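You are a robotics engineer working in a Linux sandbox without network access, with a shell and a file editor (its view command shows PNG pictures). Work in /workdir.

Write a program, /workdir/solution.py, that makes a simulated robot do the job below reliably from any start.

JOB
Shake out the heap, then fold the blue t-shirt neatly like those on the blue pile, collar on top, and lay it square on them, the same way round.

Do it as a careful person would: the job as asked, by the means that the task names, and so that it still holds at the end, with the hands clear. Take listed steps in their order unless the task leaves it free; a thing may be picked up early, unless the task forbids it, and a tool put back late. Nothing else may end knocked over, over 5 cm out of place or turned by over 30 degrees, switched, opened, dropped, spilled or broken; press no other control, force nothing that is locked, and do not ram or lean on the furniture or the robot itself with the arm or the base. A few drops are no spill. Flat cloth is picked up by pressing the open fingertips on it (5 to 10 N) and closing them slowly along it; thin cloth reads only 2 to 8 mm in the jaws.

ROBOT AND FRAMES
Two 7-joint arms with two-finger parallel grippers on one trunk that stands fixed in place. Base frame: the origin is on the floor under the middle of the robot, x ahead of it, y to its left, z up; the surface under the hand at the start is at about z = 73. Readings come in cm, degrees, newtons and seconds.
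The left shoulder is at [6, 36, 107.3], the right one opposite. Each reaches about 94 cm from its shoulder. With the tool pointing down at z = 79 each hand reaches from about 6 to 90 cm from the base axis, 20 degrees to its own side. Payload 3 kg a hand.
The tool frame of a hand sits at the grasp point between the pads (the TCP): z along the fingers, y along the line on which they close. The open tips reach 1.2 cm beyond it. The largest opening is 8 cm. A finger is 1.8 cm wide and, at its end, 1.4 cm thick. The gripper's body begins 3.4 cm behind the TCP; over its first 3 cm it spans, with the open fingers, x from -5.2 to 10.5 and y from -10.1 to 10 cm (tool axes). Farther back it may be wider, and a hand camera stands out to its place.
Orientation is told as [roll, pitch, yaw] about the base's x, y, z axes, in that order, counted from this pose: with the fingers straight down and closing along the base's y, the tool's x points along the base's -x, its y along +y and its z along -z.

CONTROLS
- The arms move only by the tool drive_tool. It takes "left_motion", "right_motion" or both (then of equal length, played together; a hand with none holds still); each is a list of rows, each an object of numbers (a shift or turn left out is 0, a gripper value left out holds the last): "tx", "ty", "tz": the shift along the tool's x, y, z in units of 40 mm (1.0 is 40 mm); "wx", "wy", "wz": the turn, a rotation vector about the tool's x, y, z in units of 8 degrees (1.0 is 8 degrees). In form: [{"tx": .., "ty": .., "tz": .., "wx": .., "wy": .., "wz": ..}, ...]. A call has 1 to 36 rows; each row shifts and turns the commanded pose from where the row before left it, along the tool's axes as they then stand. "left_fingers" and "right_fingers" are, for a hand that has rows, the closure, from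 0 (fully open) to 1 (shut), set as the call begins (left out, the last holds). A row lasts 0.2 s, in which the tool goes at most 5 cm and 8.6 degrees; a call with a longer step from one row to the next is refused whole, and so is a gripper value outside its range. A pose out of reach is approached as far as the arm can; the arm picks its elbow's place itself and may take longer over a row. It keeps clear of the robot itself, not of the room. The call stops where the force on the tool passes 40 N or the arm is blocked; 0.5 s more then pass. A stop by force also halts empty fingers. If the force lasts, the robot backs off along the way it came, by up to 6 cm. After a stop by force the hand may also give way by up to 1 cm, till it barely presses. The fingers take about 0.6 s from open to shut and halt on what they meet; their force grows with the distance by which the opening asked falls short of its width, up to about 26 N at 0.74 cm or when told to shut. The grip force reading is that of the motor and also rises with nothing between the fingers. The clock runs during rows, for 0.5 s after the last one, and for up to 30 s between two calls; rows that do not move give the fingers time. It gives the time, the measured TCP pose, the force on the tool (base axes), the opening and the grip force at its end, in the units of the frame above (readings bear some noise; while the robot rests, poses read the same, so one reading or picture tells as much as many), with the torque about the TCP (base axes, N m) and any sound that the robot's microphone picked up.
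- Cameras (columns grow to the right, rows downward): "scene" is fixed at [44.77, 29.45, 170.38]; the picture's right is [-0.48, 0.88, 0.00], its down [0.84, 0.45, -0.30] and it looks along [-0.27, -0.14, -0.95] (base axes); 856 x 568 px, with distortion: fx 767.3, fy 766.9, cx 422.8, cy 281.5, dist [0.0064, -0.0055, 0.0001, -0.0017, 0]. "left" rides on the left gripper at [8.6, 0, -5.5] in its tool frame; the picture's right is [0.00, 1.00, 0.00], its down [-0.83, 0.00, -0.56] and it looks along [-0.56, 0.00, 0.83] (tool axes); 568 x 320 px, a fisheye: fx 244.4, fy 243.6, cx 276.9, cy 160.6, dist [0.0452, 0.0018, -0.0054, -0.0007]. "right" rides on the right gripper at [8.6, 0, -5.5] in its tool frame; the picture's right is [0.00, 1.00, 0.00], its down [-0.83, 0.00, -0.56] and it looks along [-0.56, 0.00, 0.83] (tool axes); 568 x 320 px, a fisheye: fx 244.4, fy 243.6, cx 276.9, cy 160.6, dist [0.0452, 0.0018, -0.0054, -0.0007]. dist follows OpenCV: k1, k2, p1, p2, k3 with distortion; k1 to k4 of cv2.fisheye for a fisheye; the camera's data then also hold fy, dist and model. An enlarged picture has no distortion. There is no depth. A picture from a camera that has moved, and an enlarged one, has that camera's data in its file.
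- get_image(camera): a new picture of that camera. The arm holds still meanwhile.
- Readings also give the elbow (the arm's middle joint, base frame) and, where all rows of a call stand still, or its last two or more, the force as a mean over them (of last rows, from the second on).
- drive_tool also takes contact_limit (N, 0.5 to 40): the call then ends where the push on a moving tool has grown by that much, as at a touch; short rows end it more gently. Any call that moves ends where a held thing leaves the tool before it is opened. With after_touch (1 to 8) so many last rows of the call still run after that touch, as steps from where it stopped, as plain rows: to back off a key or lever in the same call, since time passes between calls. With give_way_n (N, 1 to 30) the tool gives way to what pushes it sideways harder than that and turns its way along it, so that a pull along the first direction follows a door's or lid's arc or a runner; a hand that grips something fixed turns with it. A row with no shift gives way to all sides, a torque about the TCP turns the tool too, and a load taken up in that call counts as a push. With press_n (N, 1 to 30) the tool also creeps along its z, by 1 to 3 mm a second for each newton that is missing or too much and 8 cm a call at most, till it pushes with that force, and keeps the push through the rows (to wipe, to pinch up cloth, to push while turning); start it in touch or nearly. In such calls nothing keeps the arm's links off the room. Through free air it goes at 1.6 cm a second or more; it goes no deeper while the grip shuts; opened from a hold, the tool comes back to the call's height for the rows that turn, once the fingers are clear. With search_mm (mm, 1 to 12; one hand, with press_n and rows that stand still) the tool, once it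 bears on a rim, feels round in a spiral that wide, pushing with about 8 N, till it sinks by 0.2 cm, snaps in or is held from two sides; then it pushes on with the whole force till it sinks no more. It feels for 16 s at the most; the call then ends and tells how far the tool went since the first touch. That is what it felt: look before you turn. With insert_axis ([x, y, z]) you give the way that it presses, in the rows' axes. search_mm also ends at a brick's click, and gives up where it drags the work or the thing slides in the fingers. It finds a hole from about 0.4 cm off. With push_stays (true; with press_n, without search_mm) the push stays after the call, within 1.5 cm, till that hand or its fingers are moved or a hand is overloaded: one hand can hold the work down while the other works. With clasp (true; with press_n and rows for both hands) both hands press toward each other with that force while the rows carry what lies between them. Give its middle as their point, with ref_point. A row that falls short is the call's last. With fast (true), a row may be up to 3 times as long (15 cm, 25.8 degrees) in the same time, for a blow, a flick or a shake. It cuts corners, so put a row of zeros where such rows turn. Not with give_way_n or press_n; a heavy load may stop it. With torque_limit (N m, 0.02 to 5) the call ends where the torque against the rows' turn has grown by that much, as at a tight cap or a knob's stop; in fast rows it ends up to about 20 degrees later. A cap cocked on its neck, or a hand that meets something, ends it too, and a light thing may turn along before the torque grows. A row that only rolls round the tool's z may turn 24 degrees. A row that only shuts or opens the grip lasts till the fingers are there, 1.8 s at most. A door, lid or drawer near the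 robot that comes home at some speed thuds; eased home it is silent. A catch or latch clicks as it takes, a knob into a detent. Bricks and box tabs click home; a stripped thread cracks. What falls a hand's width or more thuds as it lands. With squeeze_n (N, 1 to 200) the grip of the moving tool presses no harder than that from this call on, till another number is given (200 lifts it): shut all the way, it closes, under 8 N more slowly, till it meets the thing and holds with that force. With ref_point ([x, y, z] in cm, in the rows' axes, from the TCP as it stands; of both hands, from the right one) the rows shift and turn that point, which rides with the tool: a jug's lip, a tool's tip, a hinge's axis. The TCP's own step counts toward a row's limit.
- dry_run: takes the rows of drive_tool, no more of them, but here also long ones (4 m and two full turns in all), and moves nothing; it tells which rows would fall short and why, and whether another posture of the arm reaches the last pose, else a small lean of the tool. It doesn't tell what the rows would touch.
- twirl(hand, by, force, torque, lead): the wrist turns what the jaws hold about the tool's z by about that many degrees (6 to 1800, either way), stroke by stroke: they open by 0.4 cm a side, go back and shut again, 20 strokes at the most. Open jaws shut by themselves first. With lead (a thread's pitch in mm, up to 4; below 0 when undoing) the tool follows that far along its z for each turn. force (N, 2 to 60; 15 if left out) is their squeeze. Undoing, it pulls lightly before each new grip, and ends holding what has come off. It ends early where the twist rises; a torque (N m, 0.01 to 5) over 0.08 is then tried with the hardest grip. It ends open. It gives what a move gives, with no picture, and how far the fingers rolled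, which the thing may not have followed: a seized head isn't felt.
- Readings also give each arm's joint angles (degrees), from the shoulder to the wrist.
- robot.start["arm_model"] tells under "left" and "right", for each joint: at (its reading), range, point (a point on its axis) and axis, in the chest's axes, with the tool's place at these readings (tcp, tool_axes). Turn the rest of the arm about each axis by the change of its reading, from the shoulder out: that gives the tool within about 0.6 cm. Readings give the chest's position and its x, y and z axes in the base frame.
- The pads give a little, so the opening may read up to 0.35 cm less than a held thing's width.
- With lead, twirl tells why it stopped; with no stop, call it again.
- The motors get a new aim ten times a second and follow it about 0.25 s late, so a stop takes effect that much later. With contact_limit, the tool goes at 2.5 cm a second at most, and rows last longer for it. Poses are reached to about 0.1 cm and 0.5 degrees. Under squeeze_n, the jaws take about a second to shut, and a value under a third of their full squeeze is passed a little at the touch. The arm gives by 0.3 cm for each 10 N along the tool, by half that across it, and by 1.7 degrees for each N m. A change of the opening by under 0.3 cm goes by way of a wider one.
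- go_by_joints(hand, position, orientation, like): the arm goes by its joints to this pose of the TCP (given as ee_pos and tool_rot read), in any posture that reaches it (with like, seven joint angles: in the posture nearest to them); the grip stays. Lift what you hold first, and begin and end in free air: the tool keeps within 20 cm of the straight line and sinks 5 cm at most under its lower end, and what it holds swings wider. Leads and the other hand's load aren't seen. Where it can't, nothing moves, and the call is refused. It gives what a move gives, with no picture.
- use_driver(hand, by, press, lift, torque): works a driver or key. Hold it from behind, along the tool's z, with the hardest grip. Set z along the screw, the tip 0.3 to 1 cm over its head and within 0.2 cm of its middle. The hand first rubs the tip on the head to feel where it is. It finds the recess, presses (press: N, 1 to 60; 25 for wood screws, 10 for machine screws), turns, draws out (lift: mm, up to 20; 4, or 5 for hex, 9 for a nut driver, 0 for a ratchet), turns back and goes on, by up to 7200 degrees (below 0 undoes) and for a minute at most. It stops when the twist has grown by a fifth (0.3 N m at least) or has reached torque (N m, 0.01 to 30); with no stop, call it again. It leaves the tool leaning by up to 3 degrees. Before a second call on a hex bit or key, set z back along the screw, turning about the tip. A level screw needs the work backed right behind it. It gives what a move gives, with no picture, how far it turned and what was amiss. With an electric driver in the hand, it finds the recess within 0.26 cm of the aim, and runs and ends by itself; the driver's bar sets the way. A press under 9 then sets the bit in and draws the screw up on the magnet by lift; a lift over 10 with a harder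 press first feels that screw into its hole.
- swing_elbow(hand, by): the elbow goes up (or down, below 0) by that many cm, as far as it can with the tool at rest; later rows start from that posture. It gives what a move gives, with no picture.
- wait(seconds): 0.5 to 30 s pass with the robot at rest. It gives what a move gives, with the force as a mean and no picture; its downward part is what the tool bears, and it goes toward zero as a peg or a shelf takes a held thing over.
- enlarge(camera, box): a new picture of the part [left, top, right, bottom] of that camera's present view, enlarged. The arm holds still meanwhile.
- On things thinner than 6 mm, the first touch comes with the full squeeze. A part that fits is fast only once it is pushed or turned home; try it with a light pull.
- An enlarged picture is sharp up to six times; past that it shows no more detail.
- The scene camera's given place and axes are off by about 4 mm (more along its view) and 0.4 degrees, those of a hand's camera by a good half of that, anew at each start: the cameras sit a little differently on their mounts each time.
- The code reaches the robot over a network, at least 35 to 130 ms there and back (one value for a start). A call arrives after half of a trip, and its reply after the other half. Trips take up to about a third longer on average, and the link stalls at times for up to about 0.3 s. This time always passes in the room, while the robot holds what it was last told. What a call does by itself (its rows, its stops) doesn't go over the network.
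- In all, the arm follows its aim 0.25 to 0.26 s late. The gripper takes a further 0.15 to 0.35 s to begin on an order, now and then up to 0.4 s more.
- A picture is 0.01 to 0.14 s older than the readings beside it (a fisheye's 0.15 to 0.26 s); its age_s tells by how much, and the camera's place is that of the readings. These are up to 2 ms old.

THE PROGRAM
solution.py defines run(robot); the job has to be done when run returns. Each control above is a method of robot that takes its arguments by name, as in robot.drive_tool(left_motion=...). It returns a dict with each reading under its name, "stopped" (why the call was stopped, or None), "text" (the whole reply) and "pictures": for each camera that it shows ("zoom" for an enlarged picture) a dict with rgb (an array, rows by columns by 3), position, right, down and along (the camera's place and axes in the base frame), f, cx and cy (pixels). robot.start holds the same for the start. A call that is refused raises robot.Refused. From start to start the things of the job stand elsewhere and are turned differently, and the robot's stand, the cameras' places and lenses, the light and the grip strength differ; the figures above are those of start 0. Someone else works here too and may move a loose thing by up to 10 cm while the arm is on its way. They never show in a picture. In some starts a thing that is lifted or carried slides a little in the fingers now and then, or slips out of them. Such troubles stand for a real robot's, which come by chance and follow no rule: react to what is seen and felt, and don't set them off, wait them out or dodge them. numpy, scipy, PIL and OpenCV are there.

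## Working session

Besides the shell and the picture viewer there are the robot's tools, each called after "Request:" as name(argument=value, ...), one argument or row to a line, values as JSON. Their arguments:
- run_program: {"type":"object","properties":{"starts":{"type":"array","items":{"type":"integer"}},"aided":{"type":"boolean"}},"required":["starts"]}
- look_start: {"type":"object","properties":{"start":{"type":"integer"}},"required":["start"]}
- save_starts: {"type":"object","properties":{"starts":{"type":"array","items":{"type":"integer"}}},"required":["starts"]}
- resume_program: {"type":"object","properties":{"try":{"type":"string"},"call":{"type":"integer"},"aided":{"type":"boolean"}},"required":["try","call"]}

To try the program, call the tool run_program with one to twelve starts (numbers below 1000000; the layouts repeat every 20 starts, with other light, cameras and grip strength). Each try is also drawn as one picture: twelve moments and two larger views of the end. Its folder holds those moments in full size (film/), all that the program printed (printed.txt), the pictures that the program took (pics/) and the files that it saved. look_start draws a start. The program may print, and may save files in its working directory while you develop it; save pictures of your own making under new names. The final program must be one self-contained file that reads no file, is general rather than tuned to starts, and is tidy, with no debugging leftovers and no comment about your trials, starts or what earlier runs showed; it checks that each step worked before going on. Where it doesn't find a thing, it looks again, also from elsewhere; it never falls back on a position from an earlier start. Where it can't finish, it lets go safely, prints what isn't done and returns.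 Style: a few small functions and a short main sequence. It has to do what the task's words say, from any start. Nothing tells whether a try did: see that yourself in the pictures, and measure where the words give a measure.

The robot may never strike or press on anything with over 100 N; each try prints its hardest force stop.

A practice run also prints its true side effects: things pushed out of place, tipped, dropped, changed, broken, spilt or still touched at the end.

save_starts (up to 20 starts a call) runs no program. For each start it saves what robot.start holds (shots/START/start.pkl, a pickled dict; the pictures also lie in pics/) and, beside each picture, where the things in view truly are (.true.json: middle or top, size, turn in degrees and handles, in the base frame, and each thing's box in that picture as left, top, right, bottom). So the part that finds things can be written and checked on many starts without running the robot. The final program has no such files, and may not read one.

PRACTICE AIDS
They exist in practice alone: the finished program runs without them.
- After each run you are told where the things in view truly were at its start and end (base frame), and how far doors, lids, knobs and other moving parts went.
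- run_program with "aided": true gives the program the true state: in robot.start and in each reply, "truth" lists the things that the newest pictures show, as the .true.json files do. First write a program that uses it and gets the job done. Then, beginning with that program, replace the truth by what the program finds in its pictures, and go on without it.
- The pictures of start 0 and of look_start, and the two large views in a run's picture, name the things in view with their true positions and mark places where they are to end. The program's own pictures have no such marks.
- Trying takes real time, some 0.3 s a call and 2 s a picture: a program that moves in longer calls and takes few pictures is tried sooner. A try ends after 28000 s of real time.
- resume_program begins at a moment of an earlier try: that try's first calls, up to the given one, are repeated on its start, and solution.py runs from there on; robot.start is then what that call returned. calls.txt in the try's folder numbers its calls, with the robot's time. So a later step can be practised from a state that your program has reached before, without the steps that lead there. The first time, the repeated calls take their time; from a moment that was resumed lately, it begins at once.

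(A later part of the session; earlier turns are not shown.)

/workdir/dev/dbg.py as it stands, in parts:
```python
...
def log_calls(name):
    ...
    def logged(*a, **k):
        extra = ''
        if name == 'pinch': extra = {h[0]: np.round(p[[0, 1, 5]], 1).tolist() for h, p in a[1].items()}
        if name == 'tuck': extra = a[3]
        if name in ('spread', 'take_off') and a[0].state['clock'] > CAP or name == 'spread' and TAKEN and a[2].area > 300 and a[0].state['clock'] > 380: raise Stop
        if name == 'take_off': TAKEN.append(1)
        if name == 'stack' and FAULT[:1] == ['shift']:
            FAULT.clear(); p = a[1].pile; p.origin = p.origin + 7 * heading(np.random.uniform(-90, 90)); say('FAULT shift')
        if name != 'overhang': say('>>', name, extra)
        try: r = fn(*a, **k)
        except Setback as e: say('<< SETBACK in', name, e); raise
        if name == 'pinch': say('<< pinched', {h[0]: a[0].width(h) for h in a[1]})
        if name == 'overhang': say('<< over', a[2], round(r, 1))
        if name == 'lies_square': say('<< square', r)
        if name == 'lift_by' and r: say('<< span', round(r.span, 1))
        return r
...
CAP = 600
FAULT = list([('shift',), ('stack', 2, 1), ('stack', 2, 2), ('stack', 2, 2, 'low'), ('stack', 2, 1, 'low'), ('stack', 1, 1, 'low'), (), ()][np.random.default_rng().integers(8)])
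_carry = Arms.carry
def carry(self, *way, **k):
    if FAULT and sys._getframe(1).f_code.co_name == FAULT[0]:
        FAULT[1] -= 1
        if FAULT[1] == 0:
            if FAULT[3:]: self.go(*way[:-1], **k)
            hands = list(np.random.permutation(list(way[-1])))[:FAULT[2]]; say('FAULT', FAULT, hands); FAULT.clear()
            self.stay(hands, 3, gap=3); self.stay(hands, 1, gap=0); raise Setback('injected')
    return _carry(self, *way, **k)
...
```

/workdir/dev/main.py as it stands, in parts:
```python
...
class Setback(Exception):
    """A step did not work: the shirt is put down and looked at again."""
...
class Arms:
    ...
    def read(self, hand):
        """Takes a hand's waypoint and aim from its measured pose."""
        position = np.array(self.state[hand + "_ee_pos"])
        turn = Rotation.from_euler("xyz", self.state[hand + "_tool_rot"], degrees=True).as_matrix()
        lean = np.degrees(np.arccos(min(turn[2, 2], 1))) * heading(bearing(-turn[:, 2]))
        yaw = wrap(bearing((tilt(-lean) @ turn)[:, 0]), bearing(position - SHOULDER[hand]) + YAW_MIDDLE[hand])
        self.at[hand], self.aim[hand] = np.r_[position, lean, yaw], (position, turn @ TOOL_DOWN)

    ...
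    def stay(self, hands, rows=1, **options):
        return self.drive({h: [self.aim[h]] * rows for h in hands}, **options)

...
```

```bash
cd /workdir; sed -n 420,800p dev/main.py
```

```text
    stripes = [(blob, near, far) for mask, near, far in ((white, 4.6, 7), (red, 3.4, 5.4))
               for blob in blobs(mask) if blob.narrow < 2.4 and 10.5 < blob.long < 15.5]
    prints = []
    for star in (blob.middle for blob in blobs(white) if blob.narrow > 3.5 and blob.long < 6.5):
        for stripe, near, far in stripes:
            ahead = stripe.across * ((star - stripe.middle) @ stripe.across)
            if near < length(ahead) and length(star - stripe.middle) < far:
                prints.append(Frame(star, bearing(ahead)))
                break
    return prints


def largest(mask):
    labels, count = ndimage.label(mask)
    return labels == 1 + np.argmax(np.bincount(labels.ravel(), minlength=2)[1:])


class Eyes:
    """Looks down on the table with the left hand's camera and keeps track of the pile."""

    def __init__(self, arms):
        self.arms, self.pile = arms, None

    def glance(self, y):
        parks = [("right", spot((50, -26), 100, 70), [20, -4, -5, 138, 0, 47, -55]),
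                 ("left", spot((53.4, y), 124.5, 0, (-24.3, 0)), [0, 3, 0, 87, 0, 115, 0])]
        for hand, point, posture in parks + parks:
            with suppress(self.arms.robot.Refused):
                if length(self.arms.at[hand] - point) > 3:
                    self.arms.swing_to(hand, point, posture)
        for hand, point, _ in parks:
            if length(self.arms.at[hand] - point) > 3:
                self.arms.go({hand: point})
        self.arms.stay(HANDS, gap=8)
        return View(self.arms.robot.enlarge(camera="left", box=[110, 40, 410, 235])["pictures"]["zoom"], self.pile)

    def look(self):
        """A view that shows the pile and the shirt, if need be from other places."""
        for y in (32, 14, 46):
            view = self.glance(y)
            self.pile = view.pile
            if view.pile and view.area > 60:
                return view
        raise Setback("the shirt is not in sight" if self.pile else "the pile is not in sight")


def pile_edge(pile):
    """How far the pile reaches toward the free part of the table."""
    return pile.point(np.array([0, FOLDED_LENGTH]), FOLDED_WIDTH / 2)[:, 1].max() + 1


# ---------------------------------------------------------------- shaking out

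def within_reach(hand, xy, pile):
    """Whether a hand can pinch at a point of the table with its open fingers clear of the pile."""
    v, u = pile.local(xy)
    clearance = max(abs(v - FOLDED_LENGTH / 2) - FOLDED_LENGTH / 2, abs(u) - FOLDED_WIDTH / 2)
    return clearance > 4.5 and xy[0] > 24 and xy[1] < LEFT_LIMIT and 24 < length(xy - SHOULDER[hand][:2]) < 83


def corner_grip(corner):
    return Grip(corner.tip + 1.3 * heading(corner.inward), corner.inward)


def hem_grip(hem, side):
    """The grip on the hem's right (-1) or left (1) end."""
    return Grip(hem.frame.point(0.7, side * (hem.span / 2 - 1.9)), hem.frame.angle)


def held_last(last, *points):
    return all(any(length(point - xy) < 9 for xy in last) for point in points)


def yaws_for(hand, grip, turns=(0.0,)):
    """The yaws that close along a grip and leave the wrist room for the turns to come, the roomiest first."""
    middle = bearing(grip.centre - SHOULDER[hand][:2]) + YAW_MIDDLE[hand]
    strain = {yaw: max(abs(yaw + turn - middle) for turn in (0, *turns))
              for yaw in wrap(grip.inward + 90, middle, 180) + np.array([-180, 0, 180])}
    return [yaw for yaw in sorted(strain, key=strain.get) if strain[yaw] < 160]


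def shake_out(arms, grips, pile, z=TOUCH):
    """Lifts the shirt at the first grip that the left hand reaches, shakes it and draws it out along the table.

    Returns where the hand let go."""
    start, end = np.array([34.0, max(22, pile_edge(pile) + 7)]), np.array([61.0, 57.0])
    yaw = bearing(end - start) - 90
    lift = {"left": spot((46, 32), HANG + 6, yaw)}
    lay = [{"left": spot(xy, height, yaw)} for xy, height in ((start, HANG + 2), (start, HANG - 2), (end, TOUCH + 1.5))]
    for grip in grips:
        points = {"left": spot(grip.centre, z, yaws_for("left", grip)[0])}
        if arms.can(*approach(points), above(points, 30), lift, *lay):
            pinch(arms, points, {"left": 1.3 * heading(grip.inward)})
            arms.carry(above(points, 30), lift)
            shake(arms, ["left"], 10)
            arms.carry(*lay, step=4)
            release(arms, ["left"])
            return [end]
    raise Setback("no part of the shirt is within reach")


def single_grips(view, last):
    """Grips for one hand: pointed corners that were not held last, other corners, the point deepest in the cloth."""
    corners = sorted(view.corners(), key=lambda c: np.random.normal(2 * held_last(last, c.tip) - c.score, 0.1))
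    grips = (*map(corner_grip, corners), Grip(view.deepest(), 0))
    return [grip for grip in grips if within_reach("left", grip.centre, view.pile)]


def paired_grips(view, last):
    """Grips for both hands, the most promising first, each with whether the shirt would land face down.

    The hem is best, then two pointed corners far apart. The last hold is repeated only to turn the shirt over."""
    hem, plans = view.hem(), []
    found = hem.fit > 0.68
    for side in (-1, 1) if found else ():
        grips = {"left": hem_grip(hem, side), "right": hem_grip(hem, -side)}
        face_down = view.face(hem) == -side
        if face_down or not held_last(last, *(grip.centre for grip in grips.values())):
            plans.append((10 - face_down, grips, face_down))
    for right, left in permutations(view.corners(), 2):
        span, scores = length(left.tip - right.tip), sorted((right.score, left.score))
        score = np.random.normal(2 * scores[0] + scores[1] / 2 + min(span, 44) / 10, 0.15)
        score -= 3 * held_last(last, right.tip, left.tip)
        score -= 3 * (found and any(hem.frame.local(corner.tip)[0] < 8 for corner in (right, left)))
        if span > 24:
            plans.append((score, {"left": corner_grip(left), "right": corner_grip(right)}, False))
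    return [(grips, face_down) for _, grips, face_down in sorted(plans, key=lambda plan: -plan[0])
            if all(within_reach(hand, grips[hand].centre, view.pile) for hand in HANDS)
            and -20 < wrap(bearing(grips["left"].centre - grips["right"].centre), 90) < 195]


def lifting(hold, middle, line):
    """The way up to the hanging place; the hands turn while low, where the arms pass each other."""
    return [hold.at(middle, TOUCH + 3, line), hold.at((middle + (46, 34)) / 2, 88, np.clip(line, 50, 130)),
            hold.at((52, 38), HANG, LINE)]


def laying(hold, pile):
    """The way that draws a hanging shirt out toward the robot, the hands closing in where room is short."""
    right, left = max(19, pile_edge(pile) + 4), LEFT_LIMIT - 2.5
    frame = Frame((29.7, (right + left) / 2), LINE - 90)
    short = min(0, left - right - hold.span)
    travel = 47 if hold.span < HEM + 3 else 44.5
    steps = ((1, HANG - 2, 0), (1, HANG - 6, 0), (0.83, HANG - 12, 0), (0.4, TOUCH + 16, 0), (0.15, TOUCH + 5, 1), (0, TOUCH + 0.9, 1))
    return [hold.at(frame.point(share * travel), z, LINE, wider=low * short) for share, z, low in steps]


def turning(hold, pile):
    """The way that sets a hanging hem down beside the pile, the right hand at its far end."""
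    y = max(20, pile_edge(pile) + 6.5)
    steps = (((50, 43), 116, 122, 0), ((48, y + 17), 98, 145, -4), ((48, y + 14), TOUCH + 6, 155, -5), ((46, y), TOUCH + 0.9, 175, 0))
    return [hold.at(middle, z, line, wider=wider) for middle, z, line, wider in steps]


def lift_by(arms, grips, pile, onward):
    """Pinches two grips and hangs the shirt taut between the hands. Returns the hold, or None if out of reach."""
    between = grips["left"].centre - grips["right"].centre
    middle, line = grips["right"].centre + between / 2, wrap(bearing(between), 90)
    turns = [LINE - line] + [175 - line] * (onward is turning)
    for yaws in product(*(yaws_for(hand, grips[hand], turns) for hand in HANDS)):
        hold = Hold(length(between), np.array(yaws) - line)
        points = hold.at(middle, TOUCH, line)
        if arms.can(*approach(points), *lifting(hold, middle, line), *onward(hold, pile)):
            pinch(arms, points, {hand: 1.3 * heading(grips[hand].inward) for hand in HANDS})
            hold.span = arms.span()
            arms.carry(*lifting(hold, middle, line))
            if arms.move(hold.at((52, 38), HANG, LINE, wider=56 - hold.span), step=1, contact_limit=2.5):
                raise Setback("the shirt did not come taut")
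            hold.span = arms.span() - 0.9
            arms.carry(hold.at((52, 38), HANG, LINE))
            return hold
    return None


def turn_round(arms, eyes, hold):
    """Sets the held hem down, pointing away from the robot, and takes it again with the hands exchanged."""
    arms.carry(*turning(hold, eyes.pile))
    ends = [arms.at[hand][:2] for hand in HANDS]
    release(arms, HANDS, (0, -2))
    outline = eyes.look().outline()
    near, far = (outline[np.argmax(outline @ heading(175 + way) - 99 * (length(outline - end) > 7))]
                 for end, way in zip(ends, (45, 135)))
    hem = Hem(1, Frame((near + far) / 2, bearing(near - far) - 90), length(near - far))
    grips = {"left": hem_grip(hem, -1), "right": hem_grip(hem, 1)}
    hold = abs(hem.span - HEM) < 6 and lift_by(arms, grips, eyes.pile, laying)
    if not hold:
        raise Setback("the hem could not be taken again")
    return hold


def spread(arms, eyes, view, last):
    """Holds the shirt by two corners, or by one while it is bunched, shakes it and lays it out.

    Takes where the hands last let go, and returns where they let go now."""
    bunched = view.area < (420 if len(last) == 1 else 620)
    for grips, face_down in [] if bunched else paired_grips(view, last)[:8]:
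        hold = lift_by(arms, grips, eyes.pile, turning if face_down else laying)
        if hold:
            if face_down:
                hold = turn_round(arms, eyes, hold)
            shake(arms, HANDS, 7)
            way = laying(hold, eyes.pile)
            arms.carry(way[0])
            arms.carry(*way[1:], step=3.8)
            last = [arms.at[hand][:2] for hand in HANDS]
            release(arms, HANDS, 2 * heading(LINE + 90))
            return last
    return shake_out(arms, single_grips(view, last), eyes.pile)


def lay_flat(arms, eyes):
    """Shakes and spreads the shirt until it lies flat, face up and collar away. Returns that view."""
    view, last = eyes.look(), []
    while view.area < 1270 or not shirt_frame(view, 2.8, tucked=False):
        if arms.state["clock"] > PATIENCE:
            raise Setback("the shirt does not come to lie flat")
        last = spread(arms, eyes, view, last)
        view = eyes.look()
    return view


# ---------------------------------------------------------------- folding

def shirt_frame(view, slack, tucked):
    """The shirt's frame at the middle of its hem if it lies face up and straight, collar away; else None.

    Its ends may be off by the slack; its sides have to lie spread, or, if that is allowed, tucked."""
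    if view.front is None or abs(view.front.angle) > 25:
        return None
    frame = Frame(view.front.point(-STAR), view.front.angle)
    right, left = view.edges(frame, 7)
    middle = (left + right) / 2 if abs(left + right) < 3 else right + STRIP / 2 if left > -right else 0
    if abs(middle) < 2:
        angle = bearing(view.front.origin - frame.point(7, middle))
        frame = Frame(view.front.origin - STAR * heading(angle), angle)
    near, far = np.transpose([view.ends(frame, u) for u in (-6, 6)])
    sides = np.abs([view.edges(frame, v) for v in (7, 13, 20)]).T
    straight = all(abs(side - HEM / 2 - 0.5).max() < 2 or (tucked and abs(side - STRIP / 2 - 1).max() < 3)
                   for side in sides)
    return frame if straight and abs(near - 1).max() < slack and abs(far - LENGTH).max() < slack else None


def overhang(view, frame, side):
    """How far the shirt sticks out beyond the strip on one side (-1 right, 1 left)."""
    return np.percentile(side * frame.local(view.points)[1], 99.5) - STRIP / 2


def tuck(arms, view, frame, side):
    """Lifts one fold line and sets it down moving outward, so that the side and its sleeve go under."""
    u = side * (STRIP / 2 - 0.2)
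    near, far = view.ends(frame, u)
    middle = frame.point((near + far) / 2, u)
    goal = Frame(middle, frame.angle)
    if side < 0:
        goal = Frame((48, min(middle[1], max(19, pile_edge(view.pile) + 5))), -2)
    outward = side * goal.left
    for lean, turns in product((20, 10, 0), ((0, 180), (-180, 180))):
        hold = Hold(far - near - 3.6, turns)
        points = hold.at(middle, TOUCH, frame.angle)
        way = [hold.at(middle - outward, TOUCH + 3, frame.angle)]
        way += [hold.at(goal.origin - s * outward, TOUCH + h, goal.angle, -t * lean * outward, wider=0.8)
                for s, h, t in ((14.5, 14, 1), (12, 12, 1), (5, 6, 1), (-0.5, 1.2, 0))]
        if arms.can(*approach(points), *way):
            pinch(arms, points)
            arms.carry(*way[:2], step=3.5)
            arms.carry(*way[2:], step=3)
            return release(arms, HANDS, 3 * outward)
    raise Setback("a fold line is out of reach")


def fold_sides(arms, eyes, view):
    """Tucks the sides under until a straight strip is left. Returns its view and frame."""
    for tucks in range(5):
        frame = shirt_frame(view, 4, tucked=True)
        if not frame:
            break
        sides = [side for side in (-1, 1) if overhang(view, frame, side) > 1.6 + 0.15 * tucks]
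        if not sides:
            return view, frame
        tuck(arms, view, frame, sides[0])
        view = eyes.look()
    raise Setback("the sides do not lie straight")


def stack(arms, view, frame):
    """Lifts the strip at its middle and lays both halves on the pile, the collar half on top."""
    pile, v = view.pile, STAR - FOLDED_STAR + 0.5
    right, left = view.edges(frame, v)
    middle, line = frame.point(v, (left + right) / 2), frame.angle + 90
    for splay in (0, 8, 15):
        hold = Hold(left - right - 3.8, (-180, 0), (splay, 0))
        points = hold.at(middle, TOUCH + 0.3, line)
        way = [hold.at(middle, 101, line)]
        way += [hold.at(pile.point(v), PILE_TOP + h, pile.angle + 90, lean * pile.ahead)
                for v, h, lean in ((23.6, 22.8, 0), (18.6, 16.3, 0), (9.6, 8.5, 15), (3.4, 2.7, 28))]
        if arms.can(*approach(points), *way):
            pinch(arms, points, least=0.5, gap=7, force=5.5)
            arms.carry(*way[:2])
            arms.carry(*way[2:], step=3)
            return release(arms, HANDS, -4 * pile.ahead)
    raise Setback("the strip or the pile is out of reach")


def lies_square(eyes):
    """Whether the shirt covers the pile with its print where the pile's was and no cloth sticking out."""
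    pile = eyes.pile
    for aside in (0, 10):
        view = eyes.glance(pile.point(FOLDED_LENGTH / 2)[1] + aside)
        if view.pile is not pile:
            v, u = pile.local(view.raised(GRID[largest(view.cloth)], PILE_TOP + 1.3))
            excess = np.maximum(abs(v - FOLDED_LENGTH / 2) - FOLDED_LENGTH / 2, abs(u) - FOLDED_WIDTH / 2)
            short, off_middle = np.abs(pile.local(view.pile.point(np.array([0, FOLDED_LENGTH]))))
            return (view.area < 100 and np.percentile(excess, 99.9) < 2.6 and short[0] < 2.1
                    and off_middle.max() < 2.4 and abs(view.pile.angle - pile.angle) < 7)
    return False


def feel(arms, grip):
    """The height at which the left hand's open fingertips meet something at a grip."""
    point = {"left": spot(grip.centre, TOUCH, yaws_for("left", grip)[0])}
    arms.go(above(point, 20), above(point, 11), gap=4)
    arms.move(point, step=1, contact_limit=3)
    return arms.at["left"][2]


def take_off(arms, eyes):
    """Lifts the shirt off the pile. The more of it lies beside the pile, the likelier it is pinched there."""
    view = eyes.glance(14)
    if view.area > np.random.uniform(80, 220):
        place = np.random.normal(view.deepest(), 1)
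    else:
        side = view.pile.local(view.points.mean(0)) if view.area > 30 else (FOLDED_LENGTH / 2, 0)
        place = view.pile.point(*np.clip(np.random.normal(side, 2), (4, -5), (FOLDED_LENGTH - 4, 5)))
    grip = Grip(place, view.pile.angle + 180)
    shake_out(arms, [grip], eyes.pile, feel(arms, grip))


def run(robot):
    arms = Arms(robot)
    eyes = Eyes(arms)
    undone, on_pile, setbacks = "shaking out, folding and stacking", False, 0
    while setbacks < 12 and arms.state["clock"] < PATIENCE:
        try:
            if on_pile:
                take_off(arms, eyes)
            undone, on_pile = "shaking out, folding and stacking", False
            view = lay_flat(arms, eyes)
            undone = "folding and stacking"
            view, frame = fold_sides(arms, eyes, view)
            undone, on_pile = "laying the shirt square on the pile", True
            stack(arms, view, frame)
            if lies_square(eyes):
                return
            raise Setback("the shirt does not lie square on the pile")
        except (Setback, robot.Refused) as setback:
            print("setback:", setback)
            setbacks += 1
            put_down(arms)
    print("not done:", undone)
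```

```bash
cd /workdir; cat dev/m9.py; cat dev/smoke.py; cat dev/sum.py; ls runs | tail -5; ls runs/034* | head -30
```

```text
import sys,glob,json; sys.path.insert(0,'dev')
from main import *
from m8 import pic
T={124:((54,-2.8),-88,(53.6,-2.7),(63.1,-2.2)),125:((43.6,-.3),-70,(43.1,.1),(52.2,3.6)),126:((51.5,-2.1),-65,(50.6,-1.4),(59.2,3.7)),
127:((41.2,.3),-102,(41.7,.9),(51.2,-1.8)),128:((42.3,2.3),-75,(42.5,2.9),(51.7,7.2)),129:((45.6,1.9),-72,(44.6,3.2),(53.9,6.1)),
130:((45.8,2.1),-85,(45.4,2.4),(53.9,4.5)),131:((46.5,-3.7),-97,(46.1,-3.2),(56.5,-3.7)),132:((50.6,1.2),-88,(49.7,1.8),(59.8,2.9)),
133:((47.9,1.9),-97,(47.1,2.5),(57,2.2)),134:((51.4,.5),-87,(51,1.4),(60.2,2.2)),135:((40.8,-.3),-97,(41.2,.7),(51.3,-.1))}
def files(n): return sorted(glob.glob(f'runs/034_start{n}/pics/*_zoom.png'),key=lambda f:int(f.split('/')[-1].split('_')[0]))
def frame(n): return Frame(np.array(T[n][0])-11.2*heading(T[n][1]+90),T[n][1]+90)
if __name__=='__main__':
  ims=[]
  for n,(pc,yaw,sc,neck) in T.items():
    fs=files(n); c=pic(fs[-1]); P=frame(n); v=View(c,P)
    most=max(View(pic(f),P).area for f in fs[:-1])
    a,u=P.local(v.raised(GRID[largest(v.cloth)],78.5))
    print(n,'widest open %.0f%%'%(most/15.4),'centre off %.1f'%length(np.array(sc)-pc),'collar dir %.0f'%wrap(bearing(np.array(neck[:2])-sc)-P.angle),'print %.1f'%(v.pile.angle-P.angle),'v',np.round(np.percentile(a,[.2,99.8]),1),'u',np.round(np.percentile(u,[.2,99.8]),1))
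    G=P.point(*np.meshgrid(np.arange(28,-6,-.08),np.arange(17,-17,-.08),indexing='ij'))
    r=(np.dstack([G,np.full(G.shape[:2],78.5)])-c['position'])@np.array([c['right'],c['down'],c['along']]).T
    px=(c['f']*r[...,:2]/r[...,2:]+[c['cx'],c['cy']]).astype(np.float32); im=cv2.remap(c['rgb'],px[...,0],px[...,1],cv2.INTER_CUBIC)
    cv2.rectangle(im,(int((17-9.45)/.08),int((28-22.65)/.08)),(int((17+9.45)/.08),int((28+.25)/.08)),(255,255,0),1)
    cv2.putText(im,str(n),(2,16),0,.6,(255,255,0),1); ims.append(im)
  cv2.imwrite('dev/t.png',np.vstack([np.hstack(ims[i:i+4]) for i in range(0,len(ims),4)])[:,:,::-1])
import sys,os,pickle,glob; sys.path.insert(0,'/workdir/dev'); sys.path.insert(0,'/workdir')
import numpy as np
from fake import Fake
import see
import solution as S
os.makedirs('/tmp/smoke',exist_ok=True)
def pin(f):
    c,t=see.load('/workdir/'+f); o='/tmp/smoke/in_'+f.replace('/','_'); pickle.dump((c,t,{}),open(o,'wb')); return o
pics=[pin(f) for f in sys.argv[1:]]
os.chdir('/tmp/smoke')
if os.path.exists('log.txt'): os.remove('log.txt')

try: S.run(Fake(pics,'/workdir/shots/12/start.pkl'))
except IndexError as e: print("END",e)
print(open('log.txt').read())
import sys,re,glob
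for d in sorted(glob.glob(f'runs/{sys.argv[1]}_start*'),key=lambda d:int(d.split('start')[1])):
    out=[]
    for l in open(d+'/log.txt'):
        if m:=re.search(r'PIC (\d+) \S+ ?(\S*)',l): out.append(f'{m[1]}:{m[2][1:]}')
        elif m:=re.match(r'>> (shake_out|turn_round|tuck|stack)',l): out.append({'shake_out':'one','turn_round':'TURN','tuck':'T','stack':'STACK'}[m[1]])
        elif m:=re.match(r'<< span (\d+)',l): out.append('s'+m[1])
        elif m:=re.match(r'<< square (\w+)',l): out.append('='+m[1])
        elif l.startswith('FAULT'): out.append('<'+l[6:].strip()+'>')
        elif l.startswith('>> put_down'): out.append('!!')
    print(d.split('start')[1],' '.join(out))
034_start131
034_start132
034_start133
034_start134
034_start135
runs/034_start124:
calls.txt
film
film.png
pics
printed.txt
solution.py

runs/034_start125:
calls.txt
film
film.png
pics
printed.txt
solution.py

runs/034_start126:
calls.txt
film
film.png
pics
printed.txt
solution.py

runs/034_start127:
calls.txt
film
film.png
pics
printed.txt
```

```bash
cd /workdir; cp dev/dbg.py dev/dbg_stack.py
python - <<'E'
s=open('dev/dbg.py').read()
s=s.replace("self.stay(hands, 3, gap=3); self.stay(hands, 1, gap=0); raise Setback('injected')",
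"""if hands: self.stay(hands, 3, gap=3); self.stay(hands, 1, gap=0)
            raise Setback('injected')""")
a=s.index("FAULT = list(["); b=s.index("\n",a)
s=s[:a]+"FAULT = list([('lift_by', 2, 0), ('lift_by', 2, 0), ('lift_by', 2, 1), ('spread', 2, 1)][np.random.default_rng().integers(4)])"+s[b:]
s=s.replace("if name in ('spread', 'take_off') and a[0].state['clock'] > CAP or","if name == 'spread' and not FAULT or name in ('spread', 'take_off') and a[0].state['clock'] > CAP or")
open('dev/dbg.py','w').write(s)
E
cat dev/main.py dev/dbg.py > solution.py; tail -22 solution.py; python -c "import ast;ast.parse(open('solution.py').read())"; ls runs/032*/ | head -20
```

```text
for _n in ('pinch', 'shake_out', 'spread', 'lift_by', 'turn_round', 'tuck', 'stack', 'put_down', 'lies_square', 'lay_flat', 'take_off', 'overhang'): log_calls(_n)
_run = run
TAKEN = []
CAP = 600
FAULT = list([('lift_by', 2, 0), ('lift_by', 2, 0), ('lift_by', 2, 1), ('spread', 2, 1)][np.random.default_rng().integers(4)])
_carry = Arms.carry
def carry(self, *way, **k):
    if FAULT and sys._getframe(1).f_code.co_name == FAULT[0]:
        FAULT[1] -= 1
        if FAULT[1] == 0:
            if FAULT[3:]: self.go(*way[:-1], **k)
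            hands = list(np.random.permutation(list(way[-1])))[:FAULT[2]]; say('FAULT', FAULT, hands); FAULT.clear()
            if hands: self.stay(hands, 3, gap=3); self.stay(hands, 1, gap=0)
            raise Setback('injected')
    return _carry(self, *way, **k)
Arms.carry = carry
class Stop(BaseException): pass
def run(robot):
    global SPY
    SPY = Spy(robot)
    try: _run(SPY)
    except Stop: say('CAP')
runs/032_start100/:
calls.txt
film
film.png
log.txt
p01_left.pkl
p02_left.pkl
p03_left.pkl
p04_left.pkl
p05_left.pkl
p06_left.pkl
p07_left.pkl
p08_left.pkl
p09_left.pkl
p10_left.pkl
p11_left.pkl
p12_left.pkl
p13_left.pkl
p14_left.pkl
p15_left.pkl
```

Request:
run_program(
  starts=[136,137,138,139],
  aided=true,
)

```text
start 136: the program ran to its end; ended at 57 s after 30 calls; force stops 0; side effects: none; picture: runs/035_start136/film.png
truly, at the start (base frame, cm): blue t-shirt middle [35.0, 28.0, 76.5], its own corners (two of the hem, then the upper outer ends) [[35.7, 32.2, 73.1], [37.7, 27.1, 73.2], [35.7, 17.0, 73.2], [29.3, 31.8, 73.1]], the middle of its top edge [35.2, 26.0, 79.5], 18% lying open; folded blue t-shirt middle [42.3, -3.3, 76.1], turned -94.0 degrees; folded blue t-shirt middle [43.3, -3.4, 74.0], turned -97.0 degrees; brass hasp pin middle [48.1, 67.0, 73.9], turned -90.0 degrees
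truly, at the end (base frame, cm): blue t-shirt middle [47.8, 37.6, 74.8], its own corners (two of the hem, then the upper outer ends) [[47.5, 20.5, 77.4], [52.8, 31.2, 73.2], [53.6, 52.1, 74.4], [41.7, 28.8, 73.1]], the middle of its top edge [53.2, 50.3, 73.6], 27% lying open; folded blue t-shirt middle [42.3, -3.3, 76.1], turned -94.0 degrees; folded blue t-shirt middle [43.3, -3.4, 74.0], turned -97.0 degrees
truly, parts that move: cedar case lid turns from 0 (shut) to 100 (open) degrees: 100 at the start, 100 to 100 on the way, 100 at the end
setback: injected

start 137: the program ran to its end; ended at 64 s after 30 calls; force stops 0; side effects: none; picture: runs/035_start137/film.png
truly, at the start (base frame, cm): blue t-shirt middle [35.0, 26.0, 76.5], its own corners (two of the hem, then the upper outer ends) [[34.3, 21.8, 73.1], [32.3, 26.9, 73.2], [34.3, 37.0, 73.2], [40.7, 22.2, 73.1]], the middle of its top edge [34.8, 28.0, 79.5], 18% lying open; folded blue t-shirt middle [46.1, 3.4, 76.1], turned -64.0 degrees; folded blue t-shirt middle [46.8, 3.9, 74.0], turned -66.0 degrees; brass hasp pin middle [48.1, 67.0, 73.9], turned -90.0 degrees; cedar flag case middle [46.0, 81.8, 75.5], turned -90.0 degrees
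truly, at the end (base frame, cm): blue t-shirt middle [46.5, 39.3, 74.9], its own corners (two of the hem, then the upper outer ends) [[38.4, 15.7, 73.2], [44.3, 35.4, 73.2], [49.7, 55.1, 79.0], [49.3, 27.9, 73.1]], the middle of its top edge [47.5, 51.6, 73.4], 27% lying open; folded blue t-shirt middle [46.1, 3.4, 76.1], turned -64.0 degrees; folded blue t-shirt middle [46.8, 3.9, 74.0], turned -66.0 degrees
truly, parts that move: cedar case lid turns from 0 (shut) to 100 (open) degrees: 100 at the start, 100 to 100 on the way, 100 at the end
setback: injected

start 138: the program ran to its end; ended at 56 s after 30 calls; force stops 0; side effects: none; picture: runs/035_start138/film.png
truly, at the start (base frame, cm): blue t-shirt middle [35.0, 26.0, 76.5], its own corners (two of the hem, then the upper outer ends) [[34.3, 21.8, 73.1], [32.3, 26.9, 73.2], [34.3, 37.0, 73.2], [40.7, 22.2, 73.1]], the middle of its top edge [34.7, 28.0, 79.5], 18% lying open; folded blue t-shirt middle [44.4, 3.5, 76.1], turned -69.0 degrees; folded blue t-shirt middle [45.2, 4.4, 74.0], turned -71.0 degrees; brass hasp pin middle [48.1, 67.0, 73.9], turned -90.0 degrees
truly, at the end (base frame, cm): blue t-shirt middle [49.5, 39.3, 74.7], its own corners (two of the hem, then the upper outer ends) [[44.3, 20.5, 73.9], [44.7, 33.8, 73.2], [47.6, 57.0, 75.3], [48.5, 31.3, 73.1]], the middle of its top edge [51.5, 43.7, 76.6], 29% lying open; folded blue t-shirt middle [44.4, 3.5, 76.1], turned -69.0 degrees; folded blue t-shirt middle [45.2, 4.4, 74.0], turned -71.0 degrees
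truly, parts that move: cedar case lid turns from 0 (shut) to 100 (open) degrees: 100 at the start, 100 to 100 on the way, 100 at the end
setback: injected

start 139: the program ran to its end; ended at 57 s after 32 calls; force stops 0; side effects: none; picture: runs/035_start139/film.png
truly, at the start (base frame, cm): blue t-shirt middle [35.0, 28.0, 76.5], its own corners (two of the hem, then the upper outer ends) [[35.7, 32.2, 73.1], [37.7, 27.1, 73.2], [35.7, 17.0, 73.2], [29.3, 31.8, 73.1]], the middle of its top edge [35.2, 26.0, 79.5], 18% lying open; folded blue t-shirt middle [51.2, -1.5, 76.1], turned -110.0 degrees; folded blue t-shirt middle [52.1, -1.3, 74.0], turned -112.0 degrees; blue star banner middle [82.9, 24.8, 75.1], its own corners [[81.7, 33.5, 73.1], [74.0, 24.7, 73.9], [91.1, 19.5, 73.1], [81.6, 32.8, 74.2]], 25% lying open; brass hasp pin middle [48.1, 67.0, 73.9], turned -90.0 degrees
truly, at the end (base frame, cm): blue t-shirt middle [47.6, 23.7, 75.7], its own corners (two of the hem, then the upper outer ends) [[46.2, 18.8, 75.8], [58.6, 21.2, 73.2], [44.6, 21.6, 73.1], [55.1, 23.1, 76.9]], the middle of its top edge [48.0, 25.1, 74.7], 17% lying open; folded blue t-shirt middle [51.2, -1.5, 76.1], turned -110.0 degrees; folded blue t-shirt middle [52.1, -1.3, 74.0], turned -112.0 degrees
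truly, parts that move: cedar case lid turns from 0 (shut) to 100 (open) degrees: 100 at the start, 100 to 100 on the way, 100 at the end
setback: injected
```

```bash
cd /workdir; for n in 136 137 138 139; do echo "== $n"; tail -12 runs/035_start$n/log.txt | cut -c1-260; done
```

```text
== 136
FAULT ['lift_by', 0, 0] []
<< SETBACK in lift_by injected
<< SETBACK in spread injected
<< SETBACK in lay_flat injected
>> put_down 
#23 [put_down] 594r 46.9s |l [49.9,52.7,78.5] [0,0,30] F[-0.2,0.9,1.0] w0.36 |r [46.2,22.7,78.6] [0,0,164] F[-0.4,0.2,-0.9] w0.28
#24 [put_down] 613r 48.3s |l [49.9,52.8,78.5] [0,0,30] F[-0.1,-0.8,0.0] w4.04 |r [46.2,22.7,78.6] [0,0,164] F[0.2,-0.3,0.0] w4.01
#25 [put_down] 631r 49.5s |l [49.8,52.9,90.0] [0,0,30] F[0.9,1.0,-0.9] w4.04
#26 [put_down] 643r 50.7s |r [46.1,22.9,89.8] [0,0,164] F[0.3,-0.8,0.8] w4.01
>> lay_flat 
#30 [glance<look] PIC 3 57.3s 0.27 79.4
CAP
== 137
FAULT ['lift_by', 0, 0] []
<< SETBACK in lift_by injected
<< SETBACK in spread injected
<< SETBACK in lay_flat injected
>> put_down 
#23 [put_down] 666r 53.7s |l [49.5,53.3,78.3] [0,0,30] F[-0.2,-0.6,0.9] w0.29 |r [46.3,23.1,78.9] [0,0,164] F[-0.1,0.0,1.3] w0.23
#24 [put_down] 686r 55.1s |l [49.5,53.4,78.3] [0,0,30] F[0.1,0.3,0.2] w3.98 |r [46.4,23.0,78.8] [0,0,164] F[0.5,-0.6,1.3] w4.07
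#25 [put_down] 703r 56.4s |l [49.3,53.2,89.9] [0,0,30] F[0.4,1.0,-0.5] w3.98
#26 [put_down] 720r 57.7s |r [46.4,23.0,89.9] [0,0,164] F[0.3,-1.1,-0.9] w4.07
>> lay_flat 
#30 [glance<look] PIC 3 64.3s 0.27 79.9
CAP
== 138
FAULT ['lift_by', 0, 0] []
<< SETBACK in lift_by injected
<< SETBACK in spread injected
<< SETBACK in lay_flat injected
>> put_down 
#23 [put_down] 597r 45.5s |l [49.8,52.5,78.4] [0,0,-25] F[-0.3,0.0,-0.3] w0.43 |r [46.4,23.0,78.5] [0,0,167] F[-0.4,-0.2,-0.4] w0.23
#24 [put_down] 612r 46.6s |l [49.8,52.5,78.5] [0,0,-25] F[1.1,0.3,0.5] w4.01 |r [46.4,23.0,78.5] [0,0,167] F[0.5,-0.4,-0.2] w3.98
#25 [put_down] 628r 47.8s |l [49.9,52.8,89.9] [0,0,-25] F[0.5,-0.1,-0.2] w4.01
#26 [put_down] 636r 49.0s |r [46.6,23.0,89.8] [0,0,167] F[-0.7,0.9,0.1] w3.98
>> lay_flat 
#30 [glance<look] PIC 3 55.6s 0.29 78.8
CAP
== 139
#24 [lift_by<spread] 563r 44.4s |l [54.4,60.7,120.8] [0,0,-2] F[-0.2,-0.2,-0.9] w0.01
<< SETBACK in lift_by injected
<< SETBACK in spread injected
<< SETBACK in lay_flat injected
>> put_down 
#25 [put_down] 605r 47.3s |l [49.4,53.2,78.6] [0,0,-2] F[0.8,0.5,-0.3] w0.01 |r [46.3,23.1,78.6] [0,0,139] F[-0.5,-1.3,1.2] w0.21
#26 [put_down] 628r 48.4s |l [49.5,53.2,78.6] [0,0,-2] F[-0.1,0.1,1.0] w4.01 |r [46.2,23.1,78.6] [0,0,139] F[-0.1,-0.5,0.7] w4.0
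#27 [put_down] 641r 49.6s |l [49.6,53.1,89.9] [0,0,-2] F[0.3,0.0,-1.4] w4.01
#28 [put_down] 653r 50.8s |r [46.3,23.0,90.0] [0,0,139] F[-0.4,0.4,0.2] w4.0
>> lay_flat 
#32 [glance<look] PIC 3 57.1s 0.17 81.2
CAP
```

View /workdir/runs/035_start137/film.png

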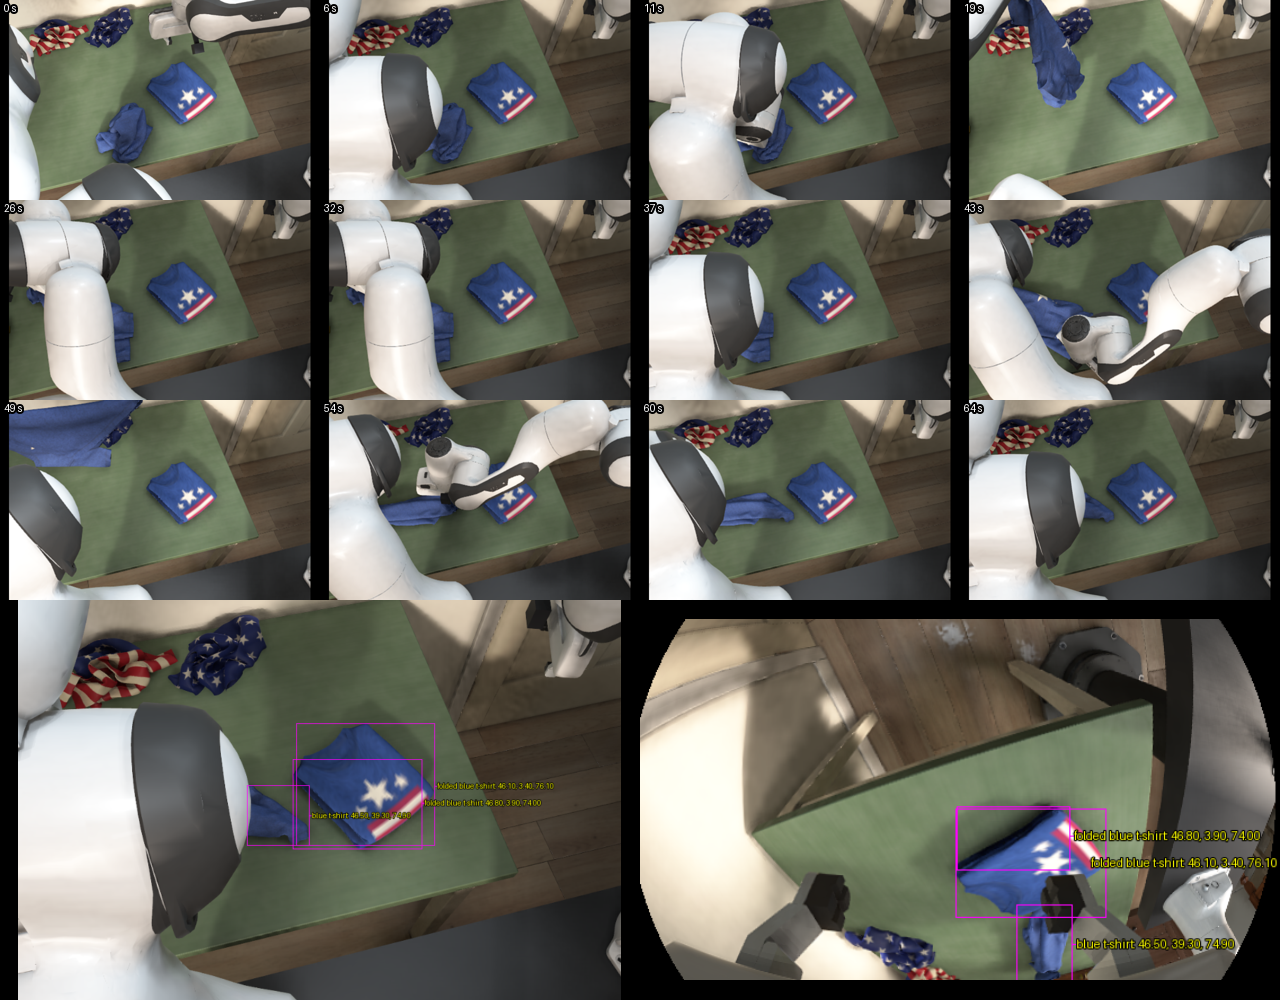

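```bash
cd /workdir; cp dev/main.py dev/main_v8.py; cp dev/main.py solution.py; python -m pyflakes solution.py 2>&1 | head; grep -n -i "truth\|open(\|debug\|FAULT =" solution.py; python -c "import solution"
```

```text
python3.13: No module named pyflakes
```

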